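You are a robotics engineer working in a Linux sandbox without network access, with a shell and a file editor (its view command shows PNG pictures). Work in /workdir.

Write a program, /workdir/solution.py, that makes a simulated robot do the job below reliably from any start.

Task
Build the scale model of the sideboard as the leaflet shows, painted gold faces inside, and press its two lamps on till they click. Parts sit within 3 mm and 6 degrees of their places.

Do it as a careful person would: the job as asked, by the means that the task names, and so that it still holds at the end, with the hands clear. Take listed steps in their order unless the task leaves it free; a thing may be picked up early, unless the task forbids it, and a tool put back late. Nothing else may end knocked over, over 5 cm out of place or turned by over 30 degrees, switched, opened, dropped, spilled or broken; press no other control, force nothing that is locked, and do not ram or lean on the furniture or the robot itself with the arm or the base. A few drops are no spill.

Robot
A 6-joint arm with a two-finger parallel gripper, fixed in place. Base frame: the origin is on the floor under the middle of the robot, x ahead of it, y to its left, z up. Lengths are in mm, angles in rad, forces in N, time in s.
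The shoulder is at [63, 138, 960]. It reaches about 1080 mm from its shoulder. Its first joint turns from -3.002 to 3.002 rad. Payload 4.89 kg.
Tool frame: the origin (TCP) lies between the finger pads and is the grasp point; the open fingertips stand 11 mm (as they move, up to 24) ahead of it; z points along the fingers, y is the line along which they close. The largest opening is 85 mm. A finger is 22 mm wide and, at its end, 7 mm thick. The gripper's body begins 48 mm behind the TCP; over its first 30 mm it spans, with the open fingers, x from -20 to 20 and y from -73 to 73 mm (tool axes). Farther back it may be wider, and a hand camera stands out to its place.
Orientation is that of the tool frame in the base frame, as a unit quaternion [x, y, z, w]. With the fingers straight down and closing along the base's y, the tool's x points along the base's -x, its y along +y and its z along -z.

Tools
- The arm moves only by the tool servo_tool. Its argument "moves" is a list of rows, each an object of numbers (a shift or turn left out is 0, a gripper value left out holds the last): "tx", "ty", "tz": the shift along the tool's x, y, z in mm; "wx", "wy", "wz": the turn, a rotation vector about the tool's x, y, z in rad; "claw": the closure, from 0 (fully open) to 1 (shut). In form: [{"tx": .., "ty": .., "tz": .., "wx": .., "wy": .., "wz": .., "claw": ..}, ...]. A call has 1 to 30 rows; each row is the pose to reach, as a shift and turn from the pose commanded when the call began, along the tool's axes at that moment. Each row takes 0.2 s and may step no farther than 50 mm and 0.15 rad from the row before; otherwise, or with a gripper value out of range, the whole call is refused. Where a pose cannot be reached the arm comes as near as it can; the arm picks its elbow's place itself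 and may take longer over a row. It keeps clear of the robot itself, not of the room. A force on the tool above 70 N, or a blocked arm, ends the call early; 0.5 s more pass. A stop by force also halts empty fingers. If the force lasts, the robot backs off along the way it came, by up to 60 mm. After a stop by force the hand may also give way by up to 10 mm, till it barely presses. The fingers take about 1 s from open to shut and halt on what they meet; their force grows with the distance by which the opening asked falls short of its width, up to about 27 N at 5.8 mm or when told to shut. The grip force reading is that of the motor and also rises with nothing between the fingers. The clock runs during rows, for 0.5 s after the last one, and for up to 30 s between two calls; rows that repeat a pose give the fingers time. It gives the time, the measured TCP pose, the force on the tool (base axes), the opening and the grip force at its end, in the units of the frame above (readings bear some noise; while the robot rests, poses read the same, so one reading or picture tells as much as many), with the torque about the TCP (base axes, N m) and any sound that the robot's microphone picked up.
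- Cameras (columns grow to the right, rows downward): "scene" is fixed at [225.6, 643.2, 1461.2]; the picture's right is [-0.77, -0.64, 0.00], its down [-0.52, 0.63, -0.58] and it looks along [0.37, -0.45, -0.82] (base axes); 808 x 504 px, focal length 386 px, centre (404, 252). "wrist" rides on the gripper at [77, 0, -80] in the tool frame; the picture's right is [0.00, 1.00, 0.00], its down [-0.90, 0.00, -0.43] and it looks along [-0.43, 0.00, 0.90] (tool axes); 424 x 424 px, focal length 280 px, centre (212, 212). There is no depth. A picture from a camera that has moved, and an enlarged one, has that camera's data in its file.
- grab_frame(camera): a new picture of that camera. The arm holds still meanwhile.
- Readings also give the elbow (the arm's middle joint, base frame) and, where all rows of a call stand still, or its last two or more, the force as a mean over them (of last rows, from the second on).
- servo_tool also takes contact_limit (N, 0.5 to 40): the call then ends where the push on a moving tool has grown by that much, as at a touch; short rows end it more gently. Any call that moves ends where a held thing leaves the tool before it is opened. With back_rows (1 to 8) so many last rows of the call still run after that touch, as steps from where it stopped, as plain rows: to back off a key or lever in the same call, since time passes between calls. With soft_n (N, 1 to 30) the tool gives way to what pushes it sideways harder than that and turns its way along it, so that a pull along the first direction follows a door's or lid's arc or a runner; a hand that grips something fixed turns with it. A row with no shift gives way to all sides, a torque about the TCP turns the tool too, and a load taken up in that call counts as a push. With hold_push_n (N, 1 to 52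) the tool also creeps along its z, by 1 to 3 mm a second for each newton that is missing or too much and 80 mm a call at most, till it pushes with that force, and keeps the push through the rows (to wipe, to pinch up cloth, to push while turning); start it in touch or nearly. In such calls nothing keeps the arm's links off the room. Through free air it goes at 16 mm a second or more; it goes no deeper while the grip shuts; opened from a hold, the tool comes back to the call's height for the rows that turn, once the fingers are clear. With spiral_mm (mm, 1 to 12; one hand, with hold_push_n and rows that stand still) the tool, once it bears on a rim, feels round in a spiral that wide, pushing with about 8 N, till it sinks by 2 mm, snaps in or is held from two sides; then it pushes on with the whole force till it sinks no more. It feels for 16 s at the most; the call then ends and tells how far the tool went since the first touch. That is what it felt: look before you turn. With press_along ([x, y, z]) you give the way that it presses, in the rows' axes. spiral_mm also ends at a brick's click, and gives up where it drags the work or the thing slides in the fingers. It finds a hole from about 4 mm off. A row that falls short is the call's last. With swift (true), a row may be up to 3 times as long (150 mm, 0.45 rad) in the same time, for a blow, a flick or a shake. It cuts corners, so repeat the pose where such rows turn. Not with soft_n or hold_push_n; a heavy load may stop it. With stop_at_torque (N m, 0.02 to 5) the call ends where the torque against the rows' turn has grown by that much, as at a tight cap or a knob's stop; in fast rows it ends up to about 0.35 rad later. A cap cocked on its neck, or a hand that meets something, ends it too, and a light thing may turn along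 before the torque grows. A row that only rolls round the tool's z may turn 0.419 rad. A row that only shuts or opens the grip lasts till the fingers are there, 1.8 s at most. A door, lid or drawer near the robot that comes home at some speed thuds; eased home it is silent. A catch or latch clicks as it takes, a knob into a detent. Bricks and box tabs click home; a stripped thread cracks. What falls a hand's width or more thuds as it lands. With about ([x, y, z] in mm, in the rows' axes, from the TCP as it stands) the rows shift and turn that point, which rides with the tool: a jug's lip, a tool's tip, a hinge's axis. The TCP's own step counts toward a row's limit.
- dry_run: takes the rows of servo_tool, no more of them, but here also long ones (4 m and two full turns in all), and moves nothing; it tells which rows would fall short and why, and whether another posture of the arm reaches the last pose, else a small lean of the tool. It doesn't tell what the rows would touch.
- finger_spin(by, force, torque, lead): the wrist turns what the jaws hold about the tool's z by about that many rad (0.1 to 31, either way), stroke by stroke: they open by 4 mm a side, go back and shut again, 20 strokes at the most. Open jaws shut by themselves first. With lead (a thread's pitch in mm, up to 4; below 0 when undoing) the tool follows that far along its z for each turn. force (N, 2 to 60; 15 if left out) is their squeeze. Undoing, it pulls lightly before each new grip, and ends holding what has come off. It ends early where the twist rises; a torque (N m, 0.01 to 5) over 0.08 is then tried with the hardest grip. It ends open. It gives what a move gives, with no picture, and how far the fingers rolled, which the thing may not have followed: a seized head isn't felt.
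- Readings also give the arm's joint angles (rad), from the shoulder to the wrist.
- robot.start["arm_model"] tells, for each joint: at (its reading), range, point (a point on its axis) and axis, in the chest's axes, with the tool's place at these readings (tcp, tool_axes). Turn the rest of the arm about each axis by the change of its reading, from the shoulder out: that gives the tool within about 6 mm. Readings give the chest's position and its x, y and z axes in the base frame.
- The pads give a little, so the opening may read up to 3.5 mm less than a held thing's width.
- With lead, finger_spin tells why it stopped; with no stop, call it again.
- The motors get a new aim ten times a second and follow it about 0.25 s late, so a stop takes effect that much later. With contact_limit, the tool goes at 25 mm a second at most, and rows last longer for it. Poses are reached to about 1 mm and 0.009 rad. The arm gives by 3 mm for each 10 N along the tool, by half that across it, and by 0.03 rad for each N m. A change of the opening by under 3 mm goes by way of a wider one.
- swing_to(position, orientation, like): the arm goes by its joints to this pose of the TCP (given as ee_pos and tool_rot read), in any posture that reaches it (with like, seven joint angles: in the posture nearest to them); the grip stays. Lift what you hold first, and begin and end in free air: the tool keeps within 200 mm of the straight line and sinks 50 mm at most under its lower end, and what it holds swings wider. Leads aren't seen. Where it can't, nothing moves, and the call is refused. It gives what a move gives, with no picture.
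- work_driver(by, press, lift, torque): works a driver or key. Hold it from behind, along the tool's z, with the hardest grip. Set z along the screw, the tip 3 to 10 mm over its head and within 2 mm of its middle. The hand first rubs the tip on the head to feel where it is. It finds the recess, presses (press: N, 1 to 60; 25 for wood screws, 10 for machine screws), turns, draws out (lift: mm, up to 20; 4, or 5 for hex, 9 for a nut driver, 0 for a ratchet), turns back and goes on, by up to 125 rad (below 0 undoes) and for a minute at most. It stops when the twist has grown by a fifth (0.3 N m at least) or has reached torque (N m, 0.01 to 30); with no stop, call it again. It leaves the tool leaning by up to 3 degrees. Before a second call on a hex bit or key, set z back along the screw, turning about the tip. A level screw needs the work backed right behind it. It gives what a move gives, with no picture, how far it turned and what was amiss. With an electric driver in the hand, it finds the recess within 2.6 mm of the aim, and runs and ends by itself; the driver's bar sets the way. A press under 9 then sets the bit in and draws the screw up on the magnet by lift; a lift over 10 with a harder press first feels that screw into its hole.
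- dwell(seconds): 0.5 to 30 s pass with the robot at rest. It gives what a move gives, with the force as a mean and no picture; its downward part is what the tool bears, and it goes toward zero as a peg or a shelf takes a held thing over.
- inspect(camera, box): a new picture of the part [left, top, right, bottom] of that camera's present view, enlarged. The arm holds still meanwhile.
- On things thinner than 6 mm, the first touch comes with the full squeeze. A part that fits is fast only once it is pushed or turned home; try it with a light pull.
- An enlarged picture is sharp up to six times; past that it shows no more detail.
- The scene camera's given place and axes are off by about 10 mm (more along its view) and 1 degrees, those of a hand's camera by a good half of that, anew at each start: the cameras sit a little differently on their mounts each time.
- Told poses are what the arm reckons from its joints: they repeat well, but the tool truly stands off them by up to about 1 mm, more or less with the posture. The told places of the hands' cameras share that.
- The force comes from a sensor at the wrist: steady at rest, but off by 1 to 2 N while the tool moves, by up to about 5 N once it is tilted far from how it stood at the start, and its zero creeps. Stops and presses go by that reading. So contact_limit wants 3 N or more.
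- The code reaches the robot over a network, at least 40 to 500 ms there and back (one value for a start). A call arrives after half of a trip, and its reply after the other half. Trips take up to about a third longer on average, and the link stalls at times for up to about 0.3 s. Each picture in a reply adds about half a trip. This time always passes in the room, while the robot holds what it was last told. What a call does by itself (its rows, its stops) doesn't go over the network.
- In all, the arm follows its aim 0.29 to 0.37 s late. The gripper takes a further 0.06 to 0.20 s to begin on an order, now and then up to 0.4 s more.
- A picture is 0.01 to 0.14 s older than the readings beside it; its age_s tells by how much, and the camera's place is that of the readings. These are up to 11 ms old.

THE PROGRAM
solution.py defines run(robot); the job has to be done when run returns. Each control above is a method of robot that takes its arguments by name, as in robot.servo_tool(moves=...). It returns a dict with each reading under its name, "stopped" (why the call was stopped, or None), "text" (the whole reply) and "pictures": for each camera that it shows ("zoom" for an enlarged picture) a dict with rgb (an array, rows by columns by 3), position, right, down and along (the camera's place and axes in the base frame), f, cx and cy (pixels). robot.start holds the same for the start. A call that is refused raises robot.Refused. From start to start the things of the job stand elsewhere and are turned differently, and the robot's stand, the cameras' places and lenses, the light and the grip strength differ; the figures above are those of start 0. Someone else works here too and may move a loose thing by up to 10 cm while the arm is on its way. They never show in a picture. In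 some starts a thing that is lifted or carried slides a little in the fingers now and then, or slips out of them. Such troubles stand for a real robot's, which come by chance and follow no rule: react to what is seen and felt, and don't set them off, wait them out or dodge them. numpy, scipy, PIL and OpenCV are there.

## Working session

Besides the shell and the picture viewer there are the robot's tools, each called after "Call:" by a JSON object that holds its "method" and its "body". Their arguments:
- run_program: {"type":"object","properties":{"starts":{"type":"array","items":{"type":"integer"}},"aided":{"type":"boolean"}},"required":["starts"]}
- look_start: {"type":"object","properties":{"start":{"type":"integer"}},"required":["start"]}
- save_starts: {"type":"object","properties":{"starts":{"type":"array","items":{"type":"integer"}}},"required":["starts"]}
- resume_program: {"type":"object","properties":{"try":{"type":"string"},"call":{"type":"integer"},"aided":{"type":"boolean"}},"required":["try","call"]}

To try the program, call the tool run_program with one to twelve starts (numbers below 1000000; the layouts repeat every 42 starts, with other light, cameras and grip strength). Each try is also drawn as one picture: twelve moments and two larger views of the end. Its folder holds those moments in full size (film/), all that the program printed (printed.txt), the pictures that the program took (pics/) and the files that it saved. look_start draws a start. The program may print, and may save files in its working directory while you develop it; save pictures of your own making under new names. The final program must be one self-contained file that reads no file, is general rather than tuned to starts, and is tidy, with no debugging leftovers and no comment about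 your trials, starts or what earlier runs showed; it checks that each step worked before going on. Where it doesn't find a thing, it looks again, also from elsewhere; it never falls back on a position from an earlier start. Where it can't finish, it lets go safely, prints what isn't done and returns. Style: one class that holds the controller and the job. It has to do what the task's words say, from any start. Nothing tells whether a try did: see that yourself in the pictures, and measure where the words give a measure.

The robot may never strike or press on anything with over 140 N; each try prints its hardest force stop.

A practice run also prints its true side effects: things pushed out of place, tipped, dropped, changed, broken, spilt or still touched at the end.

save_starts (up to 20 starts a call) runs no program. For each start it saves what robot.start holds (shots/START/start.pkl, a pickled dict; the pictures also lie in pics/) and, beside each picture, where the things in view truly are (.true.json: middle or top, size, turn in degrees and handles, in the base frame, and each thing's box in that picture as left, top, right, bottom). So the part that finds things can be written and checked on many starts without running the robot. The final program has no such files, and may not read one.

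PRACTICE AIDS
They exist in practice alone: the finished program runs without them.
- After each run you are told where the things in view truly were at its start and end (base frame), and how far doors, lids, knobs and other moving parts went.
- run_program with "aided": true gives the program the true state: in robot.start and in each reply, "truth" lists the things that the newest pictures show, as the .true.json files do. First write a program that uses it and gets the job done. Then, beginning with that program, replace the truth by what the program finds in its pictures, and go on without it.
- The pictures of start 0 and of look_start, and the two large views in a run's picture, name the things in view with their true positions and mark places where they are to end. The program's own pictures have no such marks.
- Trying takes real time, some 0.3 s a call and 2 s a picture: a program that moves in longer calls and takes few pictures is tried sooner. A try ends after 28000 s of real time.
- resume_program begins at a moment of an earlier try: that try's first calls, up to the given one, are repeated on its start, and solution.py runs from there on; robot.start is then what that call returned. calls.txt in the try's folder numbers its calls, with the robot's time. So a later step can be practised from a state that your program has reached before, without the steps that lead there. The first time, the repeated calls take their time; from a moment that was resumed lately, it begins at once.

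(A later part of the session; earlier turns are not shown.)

Call:
{"method": "run_program", "body": {"starts": [6]}}

```text
start 6: the program ran to its end; ended at 724 s after 533 calls; force stops 0; side effects: model back is still touched; picture: runs/013_start6/film.png
truly, at the start (base frame, mm): model end panel middle [861.0, 384.0, 782.0], turned 45.0 degrees; model end panel middle [949.0, 295.0, 782.0], turned -135.0 degrees; model divider middle [654.0, 268.0, 747.0], turned 126.0 degrees; model shelf middle [781.0, 288.0, 757.0], turned 44.0 degrees; model shelf middle [849.0, 219.0, 757.0], turned 45.0 degrees; long model panel middle [732.0, 576.0, 782.0], turned -45.0 degrees; left-hand model door middle [470.0, 696.0, 782.0], turned -45.0 degrees; left-hand model door middle [480.0, 798.0, 782.0], turned -45.0 degrees; right-hand model door middle [399.0, 767.0, 782.0], turned -45.0 degrees; right-hand model door middle [547.0, 731.0, 782.0], turned -45.0 degrees; model top middle [529.0, 422.0, 751.0], turned -37.0 degrees; model lamp middle [347.0, 610.0, 784.0], turned 49.0 degrees; model lamp middle [573.0, 783.0, 784.0], turned 102.0 degrees; model base middle [640.0, 484.0, 766.0], turned -45.0 degrees
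truly, at the end (base frame, mm): model end panel middle [492.0, 579.0, 756.0], turned -94.0 degrees; model end panel middle [723.0, 395.0, 818.0], turned 47.0 degrees; model divider middle [534.0, 454.0, 763.0], turned 44.0 degrees; model shelf middle [539.0, 477.0, 753.0], turned 138.0 degrees; model shelf middle [662.0, 420.0, 794.0], turned 135.0 degrees; long model panel middle [636.0, 499.0, 868.0], turned -47.0 degrees; left-hand model door middle [470.0, 696.0, 782.0], turned -45.0 degrees; left-hand model door middle [480.0, 798.0, 782.0], turned -45.0 degrees; right-hand model door middle [399.0, 767.0, 782.0], turned -45.0 degrees; right-hand model door middle [547.0, 731.0, 782.0], turned -45.0 degrees; model top middle [528.0, 421.0, 751.0], turned -36.0 degrees; model lamp middle [347.0, 610.0, 784.0], turned 49.0 degrees; model lamp middle [573.0, 783.0, 784.0], turned 102.0 degrees; model base middle [633.0, 479.0, 766.0], turned -43.0 degrees; leaflet middle [815.0, 752.0, 873.0], turned -45.0 degrees
grasp [-10.2   0.1  -0.3   0.   -7.6  -0. ] base [-0.1  1.9 -0.1]
  aim v83 #489 [0.22, 0.62] grasp [-11.2   0.   -0.5   0.1  -7.9  -0.1] base [ 0.1 -1.3 -0.1]
    #492 lim=10 stopped=stopped in row 4: the force on the tool changed by as much as was asked; the commanded pos F=[-0.5  0.5  1.1] w=4.9 {}
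    #493 lim=10 stopped=stopped in row 3: the force on the tool changed by as much as was asked; the commanded pos F=[-0.6  0.9  1.4] w=4.9 {}
  home #493 8.2 [ 0.4  0.   8.2 -0.  -0.2 -0.2] F [-0.6  0.9  1.4]
  aim v84 #498 [0.22, 0.68] grasp [-11.5   0.   -0.7   0.1  -8.6  -0.1] base [-0.  -0.5 -0.1]
    #501 lim=10 stopped=stopped in row 4: the force on the tool changed by as much as was asked; the commanded pos F=[-0.2  0.5  0.9] w=4.9 {}
    #502 lim=10 stopped=stopped in row 3: the force on the tool changed by as much as was asked; the commanded pos F=[-0.3  0.5  1. ] w=4.9 {}
  home #502 8.7 [ 0.  -0.3  8.7  0.   0.4 -0.1] F [-0.3  0.5  1. ]
  aim v85 #507 [0.19, 0.64] grasp [-12.1   0.   -0.9   0.1  -9.2  -0.1] base [0.5 1.2 0. ]
    #510 lim=10 stopped=stopped in row 4: the force on the tool changed by as much as was asked; the commanded pos F=[-0.8  1.1  0.9] w=4.9 {}
    #511 lim=10 stopped=stopped in row 3: the force on the tool changed by as much as was asked; the commanded pos F=[-0.4  0.8  0.5] w=4.9 {}
  home #511 8.5 [-0.7 -0.2  8.5  0.2  0.3 -0.1] F [-0.4  0.8  0.5]
  aim v86 #516 [0.19, 0.65] grasp [-12.6   0.   -1.2   0.1  -9.7  -0.1] base [ 0.   0.5 -0. ]
    #519 lim=10 stopped=stopped in row 4: the force on the tool changed by as much as was asked; the commanded pos F=[-0.9  0.3  1.2] w=4.9 {}
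    #520 lim=10 stopped=stopped in row 3: the force on the tool changed by as much as was asked; the commanded pos F=[-0.3  0.6  0.7] w=4.9 {}
  home #520 8.3 [-0.7 -0.   8.3  0.3  0.2 -0.1] F [-0.3  0.6  0.7]
  aim v87 #525 [0.22, 0.62] grasp [-12.9   0.   -1.4   0.1 -10.1  -0.1] base [-1.2  2.9 -0.2]
    #528 lim=10 stopped=stopped in row 4: the force on the tool changed by as much as was asked; the commanded pos F=[-0.4  0.9 -0.4] w=4.9 {}
    #529 lim=10 stopped=stopped in row 3: the force on the tool changed by as much as was asked; the commanded pos F=[0.4 0.1 1. ] w=4.9 {}
  home #529 4.1 [-0.7 -0.6  4.1  0.1 -0.   0.1] F [0.4 0.1 1. ]
the back panel does not go in; trying again
Stopped: the back panel could not be put in its place. Not done: back panel, left door, left door, right door, right door, top, lamp, lamp
cpu 47 calls 533 pics 87
```

```bash
cd /workdir && wc -l src/*.py dev/*.py && ls runs
```

```text
   269 src/a_model.py
   235 src/b_arm.py
   173 src/c_eyes.py
   141 src/d_fit.py
   152 src/e_survey.py
   243 src/f_job.py
     5 dev/build.py
    67 dev/ctl.py
    19 dev/e1.py
    20 dev/e2.py
    15 dev/e3.py
    28 dev/e4.py
    29 dev/e5.py
    25 dev/e6.py
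    18 dev/e7.py
    31 dev/h_collect.py
    56 dev/h_dbg.py
    25 dev/m1.py
    41 dev/m2.py
    17 dev/m3.py
    12 dev/m4.py
    64 dev/meas.py
    12 dev/mont.py
  1213 dev/prog.py
    10 dev/t1.py
    18 dev/t2.py
    26 dev/t3.py
    27 dev/t4.py
    22 dev/t5.py
    18 dev/t6.py
    34 dev/t7.py
    11 dev/t8.py
    14 dev/t9.py
     8 dev/t9b.py
    18 dev/truth.py
    10 dev/viz.py
  3126 total
002_start1
003_start0
004_start0
005_start0
006_start0
007_start0
008_start0
009_start0
010_start0
011_start6
012_start0
012_start12
012_start13
012_start16
012_start18
012_start19
012_start2
012_start4
012_start5
012_start9
013_start6
```

```bash
cd /workdir && cat runs/013_start6/printed.txt | cut -c1-260
```

```text
mount [-1.1  0.7 -3.2 -0.6 -0.1 -0.3] base [639.8 485.3 740.4] 187
  leaflet [-65.6 219.3   1.    0.4   0.5] False
  left door [-270.    29.    16.2   -0.1    0. ] True
  right door [-369.7   29.1   16.3   -0.1    0.1] True
  left door [-335.   109.5   16.2   -0.2    0.1] True
  right door [-240.3  109.1   16.2    0.4    0.1] True
  end panel [230.1  84.9  15.8  90.3   0.1] True
  end panel [350.   84.7  16.  -90.4   0. ] True
  back panel [  -0.1  129.7   15.9 -180.     0.3] True
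  shelf [335.5 -40.   13.8 -90.    0.6] True
  shelf [238.7 -39.3  14.5 -91.1   0.4] True
  top [ -34.6 -123.     8.7    8.3    0.2] True
  lamp [-296.1 -118.3    0.5   45.     0.1] True
  lamp [-259.6  164.     0.5  -63.     0.5] True
  divider [ 159.1 -168.7   11.1  170.7   98. ] False
  study v17 divider True [0.69, 0.51] [ 159.3 -168.5   11.   170.7   98.1]
divider #38 (np.float64(49.0), array([ 0. , 18.4, 41.3]), np.float64(-0.67), 4.2, 'base')
  pre v18 0.72 [ 159.6 -168.5   10.   170.8   97.9]
  aim v19 #47 [0.72, 0.63] grasp [ 0.8 -0.1  1.   0.1 -1.5 -0.1] base [ 0.7 -0.3  0. ]
  aim v20 #49 [0.73, 0.59] grasp [ 0.  -0.   0.9  0.  -0.1 -0.1] base [-0.4  0.2 -0. ]
    #51 lim=10 stopped=stopped in row 4: the force on the tool changed by as much as was asked; the commanded pos F=[-1.2  0.6  2.4] w=48.7 {}
    #52 lim=10 stopped=stopped in row 3: the force on the tool changed by as much as was asked; the commanded pos F=[-0.8  0.3  2.5] w=48.7 {}
  home #52 9.9 [-0.4  1.   9.9  0.1  0.1  0. ] F [-0.8  0.3  2.5]
  aim v21 #56 [0.66, 0.56] grasp [ 0.5 -0.   0.8 -0.1 -0.9  0.1] base [ 0.4 -0.2  0. ]
    #58 lim=10 stopped=stopped in row 4: the force on the tool changed by as much as was asked; the commanded pos F=[1.5 2.4 0.3] w=48.7 {}
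    #59 lim=10 stopped=stopped in row 3: the force on the tool changed by as much as was asked; the commanded pos F=[-1.   1.3  2.2] w=48.7 {}
  home #59 0.1 [-0.5 -0.6  0.1 -0.1 -0.1 -0.4] F [-1.   1.3  2.2]
  seated v22 True [0.89, 0.78] [ 0.4  0.6 -0.7  1.2 -0.4  0. ] t 116.8
end panel #63 (5, array([ 0. ,  0. , 64.4]), np.float64(-1.0), 0.0, 'base')
  pre v23 0.68 [229.8  84.8  15.8  90.1   0. ]
  aim v24 #75 [0.87, 0.73] grasp [-0.6  0.1  0.5  0.4  0.4  0.1] base [-0.5  0.2 -0. ]
  aim v25 #77 [0.81, 0.65] grasp [-0.6  0.   0.5  0.4  0.4  0.4] base [ 0.2 -0.1 -0. ]
    #79 lim=10 stopped=stopped in row 5: the force on the tool changed by as much as was asked; the commanded pos F=[ 0.  -0.6  1.3] w=4.9 {}
    #80 lim=10 stopped=stopped in row 3: the force on the tool changed by as much as was asked; the commanded pos F=[0.  0.2 1.5] w=4.9 {}
  home #80 0.2 [-0.1  0.1  0.2 -0.1  0.1  0.1] F [0.  0.2 1.5]
  seated v26 True [0.84, 0.67] [ 0.1 -0.5 -0.8  0.5 -0.3  0.7] t 157.2
end panel #84 (5, array([ 2.1,  0. , 64.2]), np.float64(-0.99), 1.1, 'base')
  pre v27 0.62 [349.5  85.1  16.  -90.1   0.1]
  aim v28 #96 [0.86, 0.68] grasp [ 0.9 -0.1 -1.2 -0.  -0.7 -0.2] base [-0.5  0.2  0. ]
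  aim v29 #98 [0.82, 0.52] grasp [ 1.2 -0.1 -2.9  0.1 -2.9 -0. ] base [-0.   0.3 -0. ]
    #100 lim=10 stopped=stopped in row 3: the force on the tool changed by as much as was asked; the commanded pos F=[-0.3  0.2  1. ] w=4.9 {}
    #101 lim=10 stopped=stopped in row 3: the force on the tool changed by as much as was asked; the commanded pos F=[-0.4  0.2  0.8] w=4.9 {}
  home #101 12.5 [ 0.9 -0.7 12.5 -0.1  0.2 -0.1] F [-0.4  0.2  0.8]
  aim v30 #105 [0.86, 0.65] grasp [ 1.5  0.1 -0.5  0.2 -1.7 -0. ] base [ 0.2 -0.1  0. ]
    #107 lim=10 stopped=stopped in row 4: the force on the tool changed by as much as was asked; the commanded pos F=[-0.6  0.2  1.3] w=4.9 {}
    #108 lim=10 stopped=stopped in row 2: the force on the tool changed by as much as was asked; the commanded pos F=[-2.1 -0.8  2. ] w=4.9 {}
  home #108 2.6 [ 0.3 -0.6  2.6 -0.3  0.  -0. ] F [-2.1 -0.8  2. ]
  seated v31 True [0.85, 0.77] [ 0.1 -0.3 -0.8 -0.9  0.3  0.2] t 204.3
shelf #112 (45, array([ 0.,  0., 18.]), np.float64(-1.0), -2.0, 'base')
  pre v32 0.68 [238.8 -39.3  14.2 -91.3   0.3]
  aim v33 #123 [0.74, 0.85] grasp [-0.   0.   0.5  0.  -0.2 -0.1] base [ 0.3 -0.3 -0.1]
  aim v34 #125 [0.74, 0.82] grasp [-0.   0.   0.4  0.  -0.2 -0.2] base [ 1.   0.4 -0. ]
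    #131 lim=10 stopped=stopped in row 2: the force on the tool changed by as much as was asked; the commanded pos F=[-0.3  0.4  1.1] w=44.7 {}
  home #131 -0.9 [-0.   0.2 -0.9 -0.1 -0.1 -0.2] F [-0.3  0.4  1.1]
  seated v35 True [0.6, 0.84] [-0.2  1.6 -0.6  2.2 -0.5 -0.6] t 249.2
shelf #136 (45, array([ 0.,  0., 18.]), np.float64(-1.0), -2.0, 'base')
  pre v36 0.76 [334.8 -39.9  13.4 -90.1   0.5]
  aim v37 #146 [0.66, 0.81] grasp [-0.4  0.  -0.7 -0.2  0.9  0.1] base [ 0.  -0.3 -0. ]
  aim v38 #148 [0.7, 0.83] grasp [-0.4  0.  -0.7 -0.2  0.8  0.1] base [1.5 0.3 0. ]
  home #154 -0.8 [ 0.7 -0.  -0.8 -0.5 -0.2  0.2] F [-1.8 -1.2  7.6]
  seated v39 True [0.6, 0.86] [ 0.7  1.3 -0.8  1.5  0.3  0.4] t 291.1
back panel #159 (5, array([42. ,  0. , 64.4]), np.float64(-1.0), 0.0, 'base')
  pre v40 0.91 [  -0.9  129.2   15.9 -179.8    0.5]
  aim v41 #168 [0.59, 0.6] grasp [-0.7 -0.   0.4  0.   1.7 -0. ] base [ 0.3 -1.5 -0.1]
  aim v42 #170 [0.62, 0.52] grasp [-0.7 -0.   0.6 -0.   2.  -0. ] base [ 0.1 -0.6 -0. ]
    #173 lim=10 stopped=stopped in row 4: the force on the tool changed by as much as was asked; the commanded pos F=[0.5 0.8 1.1] w=4.9 {}
    #174 lim=10 stopped=stopped in row 2: the force on the tool changed by as much as was asked; the commanded pos F=[0.7 0.4 1. ] w=4.9 {}
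  home #174 3.1 [-0.4 -1.1  3.1 -0.2  0.1  0. ] F [0.7 0.4 1. ]
  aim v43 #179 [0.58, 0.52] grasp [-0.7 -0.1  0.4  0.   2.   0. ] base [0.5 0.1 0.2]
    #182 lim=10 stopped=stopped in row 4: the force on the tool changed by as much as was asked; the commanded pos F=[0.4 0.5 0.9] w=4.9 {}
    #183 lim=10 stopped=stopped in row 2: the force on the tool changed by as much as was asked; the commanded pos F=[0.7 0.6 0.8] w=4.9 {}
  home #183 2.8 [-0.8 -0.8  2.8 -0.2  0.1 -0.1] F [0.7 0.6 0.8]
  seated v44 False [0.68, 0.81] [-2.   0.7  5.5  1.5  2.2  0.5] t 333.8
back panel #188 (5, array([42. ,  0. , 64.4]), np.float64(-1.0), 0.0, 'base')
  pre v45 0.79 [   2.5   26.4   57.5 -179.9    2.8]
  aim v46 #197 [0.55, 0.62] grasp [-0.  -0.1  0.6  0.   0.3  0. ] base [-0.1 -2.1  0.3]
  aim v47 #199 [0.55, 0.54] grasp [-0.1 -0.1  0.4  0.   0.8  0. ] base [-0.6 -0.1  0. ]
    #202 lim=10 stopped=stopped in row 4: the force on the tool changed by as much as was asked; the commanded pos F=[-0.4  3.7  1.1] w=4.9 {}
    #203 lim=10 stopped=stopped in row 2: the force on the tool changed by as much as was asked; the commanded pos F=[-0.1  3.5  0.4] w=4.9 {}
  home #203 3.6 [ 0.8 -1.5  3.6 -0.3  0.  -0.1] F [-0.1  3.5  0.4]
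  aim v48 #208 [0.54, 0.54] grasp [ 0.  -0.2  0.2  0.   0.9  0. ] base [ 1.1 -0.5 -0.2]
    #211 lim=10 stopped=stopped in row 4: the force on the tool changed by as much as was asked; the commanded pos F=[2.  1.7 0.2] w=4.9 {}
    #212 lim=10 stopped=stopped in row 2: the force on the tool changed by as much as was asked; the commanded pos F=[ 2.1  2.2 -0.3] w=4.9 {}
  home #212 4.0 [-0.5 -2.3  4.  -0.6  0.   0.1] F [ 2.1  2.2 -0.3]
  aim v49 #217 [0.58, 0.58] grasp [ 0.  -0.1 -0.1  0.   0.9  0. ] base [-0.6 -0.7  0.1]
    #220 lim=10 stopped=stopped in row 4: the force on the tool changed by as much as was asked; the commanded pos F=[1.5 3.9 0.2] w=4.9 {}
    #221 lim=10 stopped=stopped in row 2: the force on the tool changed by as much as was asked; the commanded pos F=[ 1.5  4.1 -0.2] w=4.9 {}
  home #221 4.0 [-0.  -2.9  4.  -0.5 -0.1  0.1] F [ 1.5  4.1 -0.2]
  aim v50 #226 [0.59, 0.52] grasp [ 0.1 -0.1 -0.2  0.   0.6  0.1] base [ 0.  -1.6 -0.1]
    #229 lim=10 stopped=stopped in row 4: the force on the tool changed by as much as was asked; the commanded pos F=[ 2.1  2.1 -0.6] w=4.9 {}
    #230 lim=10 stopped=stopped in row 2: the force on the tool changed by as much as was asked; the commanded pos F=[ 2.4  1.5 -0.4] w=4.9 {}
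  home #230 4.4 [-0.7 -2.9  4.4 -0.5  0.3  0.1] F [ 2.4  1.5 -0.4]
  aim v51 #235 [0.57, 0.61] grasp [-0.1  0.2 -0.8  0.1  1.3  0.1] base [-0.3 -1.6 -0.3]
    #238 lim=10 stopped=stopped in row 4: the force on the tool changed by as much as was asked; the commanded pos F=[0.8 2.  0.6] w=4.9 {}
    #239 lim=10 stopped=stopped in row 3: the force on the tool changed by as much as was asked; the commanded pos F=[ 1.5  2.5 -0.3] w=4.9 {}
  home #239 4.9 [-0.3 -6.6  4.9 -1.3  0.   0.3] F [ 1.5  2.5 -0.3]
the back panel does not go in; trying again
back panel #243 (5, array([42. ,  0. , 64.4]), np.float64(-1.0), 0.0, 'base')
  aim v52 #245 [0.61, 0.59] grasp [-4.8  0.1  1.2  0.  -1.6 -0. ] base [ 0.5 -1.3 -0.1]
  aim v53 #247 [0.64, 0.61] grasp [-6.2  0.1  1.   0.  -2.7 -0.1] base [-0.2 -0.3 -0.3]
    #250 lim=10 stopped=stopped in row 4: the force on the tool changed by as much as was asked; the commanded pos F=[0.9 1.5 0.2] w=5.2 {}
    #251 lim=10 stopped=stopped in row 3: the force on the tool changed by as much as was asked; the commanded pos F=[1.  2.3 1.2] w=5.2 {}
  home #251 9.0 [ 0.4 -6.4  9.  -1.4  0.4  0.1] F [1.  2.3 1.2]
  aim v54 #256 [0.5, 0.58] grasp [-7.4 -0.   0.8  0.  -3.5 -0.2] base [ 0.4 -0.4 -0.1]
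    #259 lim=10 stopped=stopped in row 4: the force on the tool changed by as much as was asked; the commanded pos F=[0.6 1.6 0.3] w=5.2 {}
    #260 lim=10 stopped=stopped in row 3: the force on the tool changed by as much as was asked; the commanded pos F=[0.4 2.  0.8] w=5.2 {}
  home #260 8.7 [ 0.7 -6.2  8.7 -1.3  0.2  0.8] F [0.4 2.  0.8]
  aim v55 #265 [0.44, 0.55] grasp [-7.7 -0.   0.8  0.  -4.5 -0.3] base [ 0.1  0.9 -0.2]
    #268 lim=10 stopped=stopped in row 4: the force on the tool changed by as much as was asked; the commanded pos F=[1.  2.2 0.8] w=5.2 {}
    #269 lim=10 stopped=stopped in row 3: the force on the tool changed by as much as was asked; the commanded pos F=[1.3 2.3 1.1] w=5.2 {}
  home #269 8.9 [ 0.9 -5.9  8.9 -1.2  0.3  0.1] F [1.3 2.3 1.1]
  aim v56 #274 [0.42, 0.55] grasp [-8.9  0.   0.5  0.  -5.  -0.3] base [-0.7 -1.1  0.1]
    #277 lim=10 stopped=stopped in row 4: the force on the tool changed by as much as was asked; the commanded pos F=[3.4 4.4 0. ] w=5.2 {}
    #278 lim=10 stopped=stopped in row 3: the force on the tool changed by as much as was asked; the commanded pos F=[ 1.1  2.5 -0.7] w=5.2 {}
  home #278 8.7 [ 0.  -5.9  8.7 -1.4  0.3  1. ] F [ 1.1  2.5 -0.7]
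  aim v57 #283 [0.44, 0.54] grasp [-9.2  0.   0.4  0.  -5.1 -0.3] base [-1.8 -2.1 -0.1]
    #286 lim=10 stopped=stopped in row 5: the force on the tool changed by as much as was asked; the commanded pos F=[2.8 4.3 0.4] w=5.2 {}
    #287 lim=10 stopped=stopped in row 3: the force on the tool changed by as much as was asked; the commanded pos F=[ 1.2  2.  -0.2] w=5.2 {}
  home #287 8.8 [ 0.3 -7.9  8.8 -2.1  0.3  0.9] F [ 1.2  2.  -0.2]
the back panel does not go in; trying again
back panel #291 (5, array([42. ,  0. , 64.4]), np.float64(-1.0), 0.0, 'base')
  aim v58 #293 [0.49, 0.47] grasp [-7.1  0.   3.3  0.2  3.5 -0.1] base [ 1.8 -3.2  0.1]
  aim v59 #295 [0.38, 0.39] grasp [-7.4  0.   3.2 -0.1  0.4 -0.1] base [ 0.8 -1.2  0.1]
    #298 lim=10 stopped=stopped in row 5: the force on the tool changed by as much as was asked; the commanded pos F=[5.5 7.5 1. ] w=5.5 {}
    #299 lim=10 stopped=stopped in row 4: the force on the tool changed by as much as was asked; the commanded pos F=[ 2.9  5.1 -0.5] w=5.2 {}
    #300 lim=10 stopped=stopped in row 3: the force on the tool changed by as much as was asked; the commanded pos F=[ 0.9  3.4 -0.8] w=5.2 {}
  home #300 6.9 [ -0.9 -10.9   6.9  -3.6   0.8   0.7] F [ 0.9  3.4 -0.8]
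  aim v60 #305 [0.32, 0.42] grasp [-4.8 -0.3  3.4 -0.   2.5 -0.2] base [-1.9  0.9  0.3]
    #308 lim=10 stopped=stopped in row 4: the force on the tool changed by as much as was asked; the commanded pos F=[ 5.8  6.4 -0.5] w=5.5 {}
    #309 lim=10 stopped=stopped in row 3: the force on the tool changed by as much as was asked; the commanded pos F=[ 4.   3.5 -2.6] w=5.2 {}
    #310 lim=10 stopped=stopped in row 3: the force on the tool changed by as much as was asked; the commanded pos F=[0.8 1.8 0.2] w=5.2 {}
  home #310 5.6 [ 0.4 -8.7  5.6 -2.6  0.   0.8] F [0.8 1.8 0.2]
  aim v61 #315 [0.3, 0.47] grasp [-3.7 -0.   3.2  0.   1.8 -0.2] base [ 1.4 -0.1  0.1]
    #318 lim=10 stopped=stopped in row 4: the force on the tool changed by as much as was asked; the commanded pos F=[ 0.3  3.  -0.7] w=5.2 {}
    #319 lim=10 stopped=stopped in row 3: the force on the tool changed by as much as was asked; the commanded pos F=[ 0.1  2.3 -0.1] w=4.9 {}
  home #319 6.0 [-0.1 -9.3  6.  -2.5  0.8  0.7] F [ 0.1  2.3 -0.1]
  aim v62 #324 [0.31, 0.56] grasp [-3.3 -0.1  3.4 -0.   1.4 -0.1] base [ 0.  -1.8 -0.1]
    #327 lim=10 stopped=stopped in row 5: the force on the tool changed by as much as was asked; the commanded pos F=[ 4.3  6.  -0.7] w=5.2 {}
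    #328 lim=10 stopped=stopped in row 3: the force on the tool changed by as much as was asked; the commanded pos F=[ 2.1  3.8 -0.8] w=5.2 {}
    #329 lim=10 stopped=stopped in row 3: the force on the tool changed by as much as was asked; the commanded pos F=[ 1.   3.3 -0.3] w=5.2 {}
  home #329 5.3 [-0.  -9.3  5.3 -2.6  0.3  0.7] F [ 1.   3.3 -0.3]
  aim v63 #334 [0.34, 0.5] grasp [-2.  -0.   3.4  0.   1.  -0.2] base [-0.3 -1.5  0. ]
    #337 lim=10 stopped=stopped in row 4: the force on the tool changed by as much as was asked; the commanded pos F=[2.5 3.5 1. ] w=5.2 {}
    #338 lim=10 stopped=stopped in row 3: the force on the tool changed by as much as was asked; the commanded pos F=[1.1 2.3 1.2] w=5.2 {}
  home #338 9.5 [-0.6 -2.3  9.5 -0.9  0.  -1.1] F [1.1 2.3 1.2]
the back panel does not go in; trying again
back panel #342 (5, array([42. ,  0. , 64.4]), np.float64(-1.0), 0.0, 'base')
  aim v64 #344 [0.32, 0.58] grasp [-4.2  0.1  3.2 -0.   0.1  0. ] base [ 0.4 -0.4  0.1]
  aim v65 #346 [0.33, 0.5] grasp [-5.4 -0.1  3.4  0.  -0.9 -0.1] base [ 0.1 -0.4  0.1]
    #349 lim=10 stopped=stopped in row 4: the force on the tool changed by as much as was asked; the commanded pos F=[3.2 3.8 0. ] w=5.2 {}
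    #350 lim=10 stopped=stopped in row 3: the force on the tool changed by as much as was asked; the commanded pos F=[1.4 1.5 0.3] w=5.2 {}
  home #350 4.8 [  0.2 -10.    4.8  -2.3   0.5   1.1] F [1.4 1.5 0.3]
  aim v66 #355 [0.34, 0.53] grasp [-5.3 -0.3  3.4  0.  -1.  -0.4] base [-0.2 -2.   0. ]
    #358 lim=10 stopped=stopped in row 4: the force on the tool changed by as much as was asked; the commanded pos F=[ 5.4  6.9 -0.8] w=5.5 {}
    #359 lim=10 stopped=stopped in row 3: the force on the tool changed by as much as was asked; the commanded pos F=[ 3.2  4.  -0.5] w=5.2 {}
  home #359 5.6 [  0.3 -10.4   5.6  -2.5   0.1   1.1] F [ 3.2  4.  -0.5]
  aim v67 #363 [0.34, 0.56] grasp [-5.2  0.1  3.4 -0.  -0.9 -0. ] base [-1.   0.1 -0. ]
    #366 lim=10 stopped=stopped in row 4: the force on the tool changed by as much as was asked; the commanded pos F=[1.8 3.4 0.4] w=5.2 {}
    #367 lim=10 stopped=stopped in row 3: the force on the tool changed by as much as was asked; the commanded pos F=[0.8 2.2 0.4] w=5.2 {}
  home #367 9.0 [-0.1 -2.9  9.  -1.3 -0.2 -1.3] F [0.8 2.2 0.4]
  aim v68 #372 [0.31, 0.47] grasp [-4.5  0.   3.5 -0.  -1.2  0. ] base [-2.  -0.5 -0.3]
    #375 lim=10 stopped=stopped in row 4: the force on the tool changed by as much as was asked; the commanded pos F=[2.  3.1 0.8] w=5.2 {}
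    #376 lim=10 stopped=stopped in row 4: the force on the tool changed by as much as was asked; the commanded pos F=[0.6 2.  0.4] w=5.2 {}
  home #376 8.7 [ 0.8 -3.   8.7 -1.  -0.2 -1.1] F [0.6 2.  0.4]
  aim v69 #381 [0.36, 0.52] grasp [-6.   0.   3.6 -0.  -2.2 -0. ] base [ 0.6 -0.8 -0.1]
    #384 lim=10 stopped=stopped in row 4: the force on the tool changed by as much as was asked; the commanded pos F=[2.8 3.9 0.4] w=5.2 {}
    #385 lim=10 stopped=stopped in row 4: the force on the tool changed by as much as was asked; the commanded pos F=[ 1.3  2.  -0.2] w=5.2 {}
  home #385 8.8 [-0.7 -4.4  8.8 -1.4  0.1 -0.9] F [ 1.3  2.  -0.2]
the back panel does not go in; trying again
back panel #389 (5, array([42. ,  0. , 64.4]), np.float64(-1.0), 0.0, 'base')
  aim v70 #391 [0.32, 0.62] grasp [-8.5  0.   2.8  0.  -5.1 -0.2] base [ 2.4 -1.3 -0. ]
  aim v71 #393 [0.27, 0.53] grasp [-8.9 -0.1  2.9  0.  -6.2 -0. ] base [-1.5 -0.  -0. ]
    #396 lim=10 stopped=stopped in row 3: the force on the tool changed by as much as was asked; the commanded pos F=[ 2.2  2.3 -0.2] w=5.2 {}
    #397 lim=10 stopped=stopped in row 4: the force on the tool changed by as much as was asked; the commanded pos F=[ 0.9  1.2 -0.4] w=5.2 {}
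    #398 lim=10 stopped=stopped in row 3: the force on the tool changed by as much as was asked; the commanded pos F=[ 1.   2.  -0.2] w=5.2 {}
  home #398 6.8 [ 0.3 -2.7  6.8 -1.1 -0.5 -0.9] F [ 1.   2.  -0.2]
  aim v72 #403 [0.27, 0.63] grasp [-8.8  0.   2.7  0.  -6.6 -0. ] base [ 1.9 -0.8 -0.2]
    #406 lim=10 stopped=stopped in row 4: the force on the tool changed by as much as was asked; the commanded pos F=[-0.3  0.7  0.7] w=4.9 {}
    #407 lim=10 stopped=stopped in row 3: the force on the tool changed by as much as was asked; the commanded pos F=[-0.3  0.7  0.8] w=4.9 {}
  home #407 6.7 [-0.2 -0.7  6.7 -0.3 -0.  -0.1] F [-0.3  0.7  0.8]
  aim v73 #412 [0.22, 0.62] grasp [-8.1  0.1  2.5  0.1 -6.5 -0.1] base [ 0.5 -0.  -0.1]
    #415 lim=10 stopped=stopped in row 4: the force on the tool changed by as much as was asked; the commanded pos F=[-0.8  0.8  1.4] w=4.9 {}
    #416 lim=10 stopped=stopped in row 3: the force on the tool changed by as much as was asked; the commanded pos F=[-0.6  0.7  1.3] w=4.9 {}
  home #416 7.2 [-0.6 -1.   7.2 -0.1 -0.1 -0. ] F [-0.6  0.7  1.3]
  aim v74 #421 [0.22, 0.64] grasp [-8.5  0.1  2.3  0.1 -7.3 -0.1] base [ 0.2 -1.6 -0. ]
    #424 lim=10 stopped=stopped in row 4: the force on the tool changed by as much as was asked; the commanded pos F=[-0.5  0.7  0.7] w=4.9 {}
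    #425 lim=10 stopped=stopped in row 3: the force on the tool changed by as much as was asked; the commanded pos F=[-0.8  0.9  0.7] w=4.9 {}
  home #425 6.9 [ 0.  -0.8  6.9 -0.2 -0.   0.1] F [-0.8  0.9  0.7]
  aim v75 #430 [0.19, 0.62] grasp [-9.   0.1  2.   0.1 -7.8 -0.1] base [ 0.2 -1.5  0. ]
    #433 lim=10 stopped=stopped in row 4: the force on the tool changed by as much as was asked; the commanded pos F=[-0.6  0.8  0.7] w=4.9 {}
    #434 lim=10 stopped=stopped in row 3: the force on the tool changed by as much as was asked; the commanded pos F=[-0.2  0.9  1.2] w=4.9 {}
  home #434 7.4 [-0.1  0.1  7.4 -0.2  0.1  0.1] F [-0.2  0.9  1.2]
the back panel does not go in; trying again
back panel #438 (5, array([42. ,  0. , 64.4]), np.float64(-1.0), 0.0, 'base')
  aim v76 #440 [0.19, 0.6] grasp [-10.6   0.1   0.6   0.1  -9.7  -0.1] base [ 0.2  1.8 -0.1]
  aim v77 #442 [0.2, 0.61] grasp [-11.3   0.    0.3   0.1 -10.1  -0.1] base [-0.4 -1.7 -0.1]
    #445 lim=10 stopped=stopped in row 4: the force on the tool changed by as much as was asked; the commanded pos F=[-0.3  0.7  1.3] w=4.9 {}
    #446 lim=10 stopped=stopped in row 2: the force on the tool changed by as much as was asked; the commanded pos F=[-0.9 -0.1  0.9] w=4.9 {}
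  home #446 3.4 [-0.2 -0.2  3.4  0.3 -0.  -0. ] F [-0.9 -0.1  0.9]
  aim v78 #451 [0.19, 0.81] grasp [-11.5   0.    0.    0.7  -9.6   0. ] base [-0.7 -1.2  0. ]
    #454 lim=10 stopped=stopped in row 4: the force on the tool changed by as much as was asked; the commanded pos F=[-0.9  0.5  0.7] w=4.9 {}
    #455 lim=10 stopped=stopped in row 2: the force on the tool changed by as much as was asked; the commanded pos F=[-0.5  0.1  0.9] w=4.9 {}
  home #455 3.9 [-0.3 -0.3  3.9 -0.2 -0.   0. ] F [-0.5  0.1  0.9]
  aim v79 #460 [0.19, 0.58] grasp [-12.    0.1  -0.2  -0.   -9.3  -0.1] base [ 0.1 -0.8  0.1]
    #463 lim=10 stopped=stopped in row 4: the force on the tool changed by as much as was asked; the commanded pos F=[-0.3  0.3  1. ] w=4.9 {}
    #464 lim=10 stopped=stopped in row 2: the force on the tool changed by as much as was asked; the commanded pos F=[-0.2  0.5  1. ] w=4.9 {}
  home #464 3.4 [-0.6 -0.3  3.4 -0.1 -0.2  0. ] F [-0.2  0.5  1. ]
  aim v80 #469 [0.19, 0.56] grasp [-12.8   0.   -0.3   0.   -9.2  -0. ] base [ 1.2  1.2 -0. ]
    #472 lim=10 stopped=stopped in row 4: the force on the tool changed by as much as was asked; the commanded pos F=[-0.9  0.2  1.7] w=4.9 {}
    #473 lim=10 stopped=stopped in row 2: the force on the tool changed by as much as was asked; the commanded pos F=[-0.1  0.4  1.1] w=4.9 {}
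  home #473 4.2 [-0.3 -0.6  4.2 -0.1 -0.1  0. ] F [-0.1  0.4  1.1]
  aim v81 #478 [0.19, 0.55] grasp [-13.8   0.   -0.6   0.   -9.3  -0. ] base [-0.2  0.9 -0. ]
    #480 lim=10 stopped=stopped in row 4: the force on the tool changed by as much as was asked; the commanded pos F=[-0.3  0.4  1. ] w=4.9 {}
    #481 lim=10 stopped=stopped in row 2: the force on the tool changed by as much as was asked; the commanded pos F=[-0.5  0.9  1.6] w=4.9 {}
  home #481 4.4 [-0.3 -0.8  4.4  0.  -0.1  0.1] F [-0.5  0.9  1.6]
the back panel does not go in; trying again
back panel #485 (5, array([42. ,  0. , 64.4]), np.float64(-1.0), 0.0, 'base')
  aim v82 #487 [0.23, 0.62] grasp [-10.2   0.1  -0.3   0.   -7.6  -0. ] base [-0.1  1.9 -0.1]
  aim v83 #489 [0.22, 0.62] grasp [-11.2   0.   -0.5   0.1  -7.9  -0.1] base [ 0.1 -1.3 -0.1]
    #492 lim=10 stopped=stopped in row 4: the force on the tool changed by as much as was asked; the commanded pos F=[-0.5  0.5  1.1] w=4.9 {}
    #493 lim=10 stopped=stopped in row 3: the force on the tool changed by as much as was asked; the commanded pos F=[-0.6  0.9  1.4] w=4.9 {}
  home #493 8.2 [ 0.4  0.   8.2 -0.  -0.2 -0.2] F [-0.6  0.9  1.4]
  aim v84 #498 [0.22, 0.68] grasp [-11.5   0.   -0.7   0.1  -8.6  -0.1] base [-0.  -0.5 -0.1]
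    #501 lim=10 stopped=stopped in row 4: the force on the tool changed by as much as was asked; the commanded pos F=[-0.2  0.5  0.9] w=4.9 {}
    #502 lim=10 stopped=stopped in row 3: the force on the tool changed by as much as was asked; the commanded pos F=[-0.3  0.5  1. ] w=4.9 {}
  home #502 8.7 [ 0.  -0.3  8.7  0.   0.4 -0.1] F [-0.3  0.5  1. ]
  aim v85 #507 [0.19, 0.64] grasp [-12.1   0.   -0.9   0.1  -9.2  -0.1] base [0.5 1.2 0. ]
    #510 lim=10 stopped=stopped in row 4: the force on the tool changed by as much as was asked; the commanded pos F=[-0.8  1.1  0.9] w=4.9 {}
    #511 lim=10 stopped=stopped in row 3: the force on the tool changed by as much as was asked; the commanded pos F=[-0.4  0.8  0.5] w=4.9 {}
  home #511 8.5 [-0.7 -0.2  8.5  0.2  0.3 -0.1] F [-0.4  0.8  0.5]
  aim v86 #516 [0.19, 0.65] grasp [-12.6   0.   -1.2   0.1  -9.7  -0.1] base [ 0.   0.5 -0. ]
    #519 lim=10 stopped=stopped in row 4: the force on the tool changed by as much as was asked; the commanded pos F=[-0.9  0.3  1.2] w=4.9 {}
    #520 lim=10 stopped=stopped in row 3: the force on the tool changed by as much as was asked; the commanded pos F=[-0.3  0.6  0.7] w=4.9 {}
  home #520 8.3 [-0.7 -0.   8.3  0.3  0.2 -0.1] F [-0.3  0.6  0.7]
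  aim v87 #525 [0.22, 0.62] grasp [-12.9   0.   -1.4   0.1 -10.1  -0.1] base [-1.2  2.9 -0.2]
    #528 lim=10 stopped=stopped in row 4: the force on the tool changed by as much as was asked; the commanded pos F=[-0.4  0.9 -0.4] w=4.9 {}
    #529 lim=10 stopped=stopped in row 3: the force on the tool changed by as much as was asked; the commanded pos F=[0.4 0.1 1. ] w=4.9 {}
  home #529 4.1 [-0.7 -0.6  4.1  0.1 -0.   0.1] F [0.4 0.1 1. ]
the back panel does not go in; trying again
Stopped: the back panel could not be put in its place. Not done: back panel, left door, left door, right door, right door, top, lamp, lamp
cpu 47 calls 533 pics 87
```

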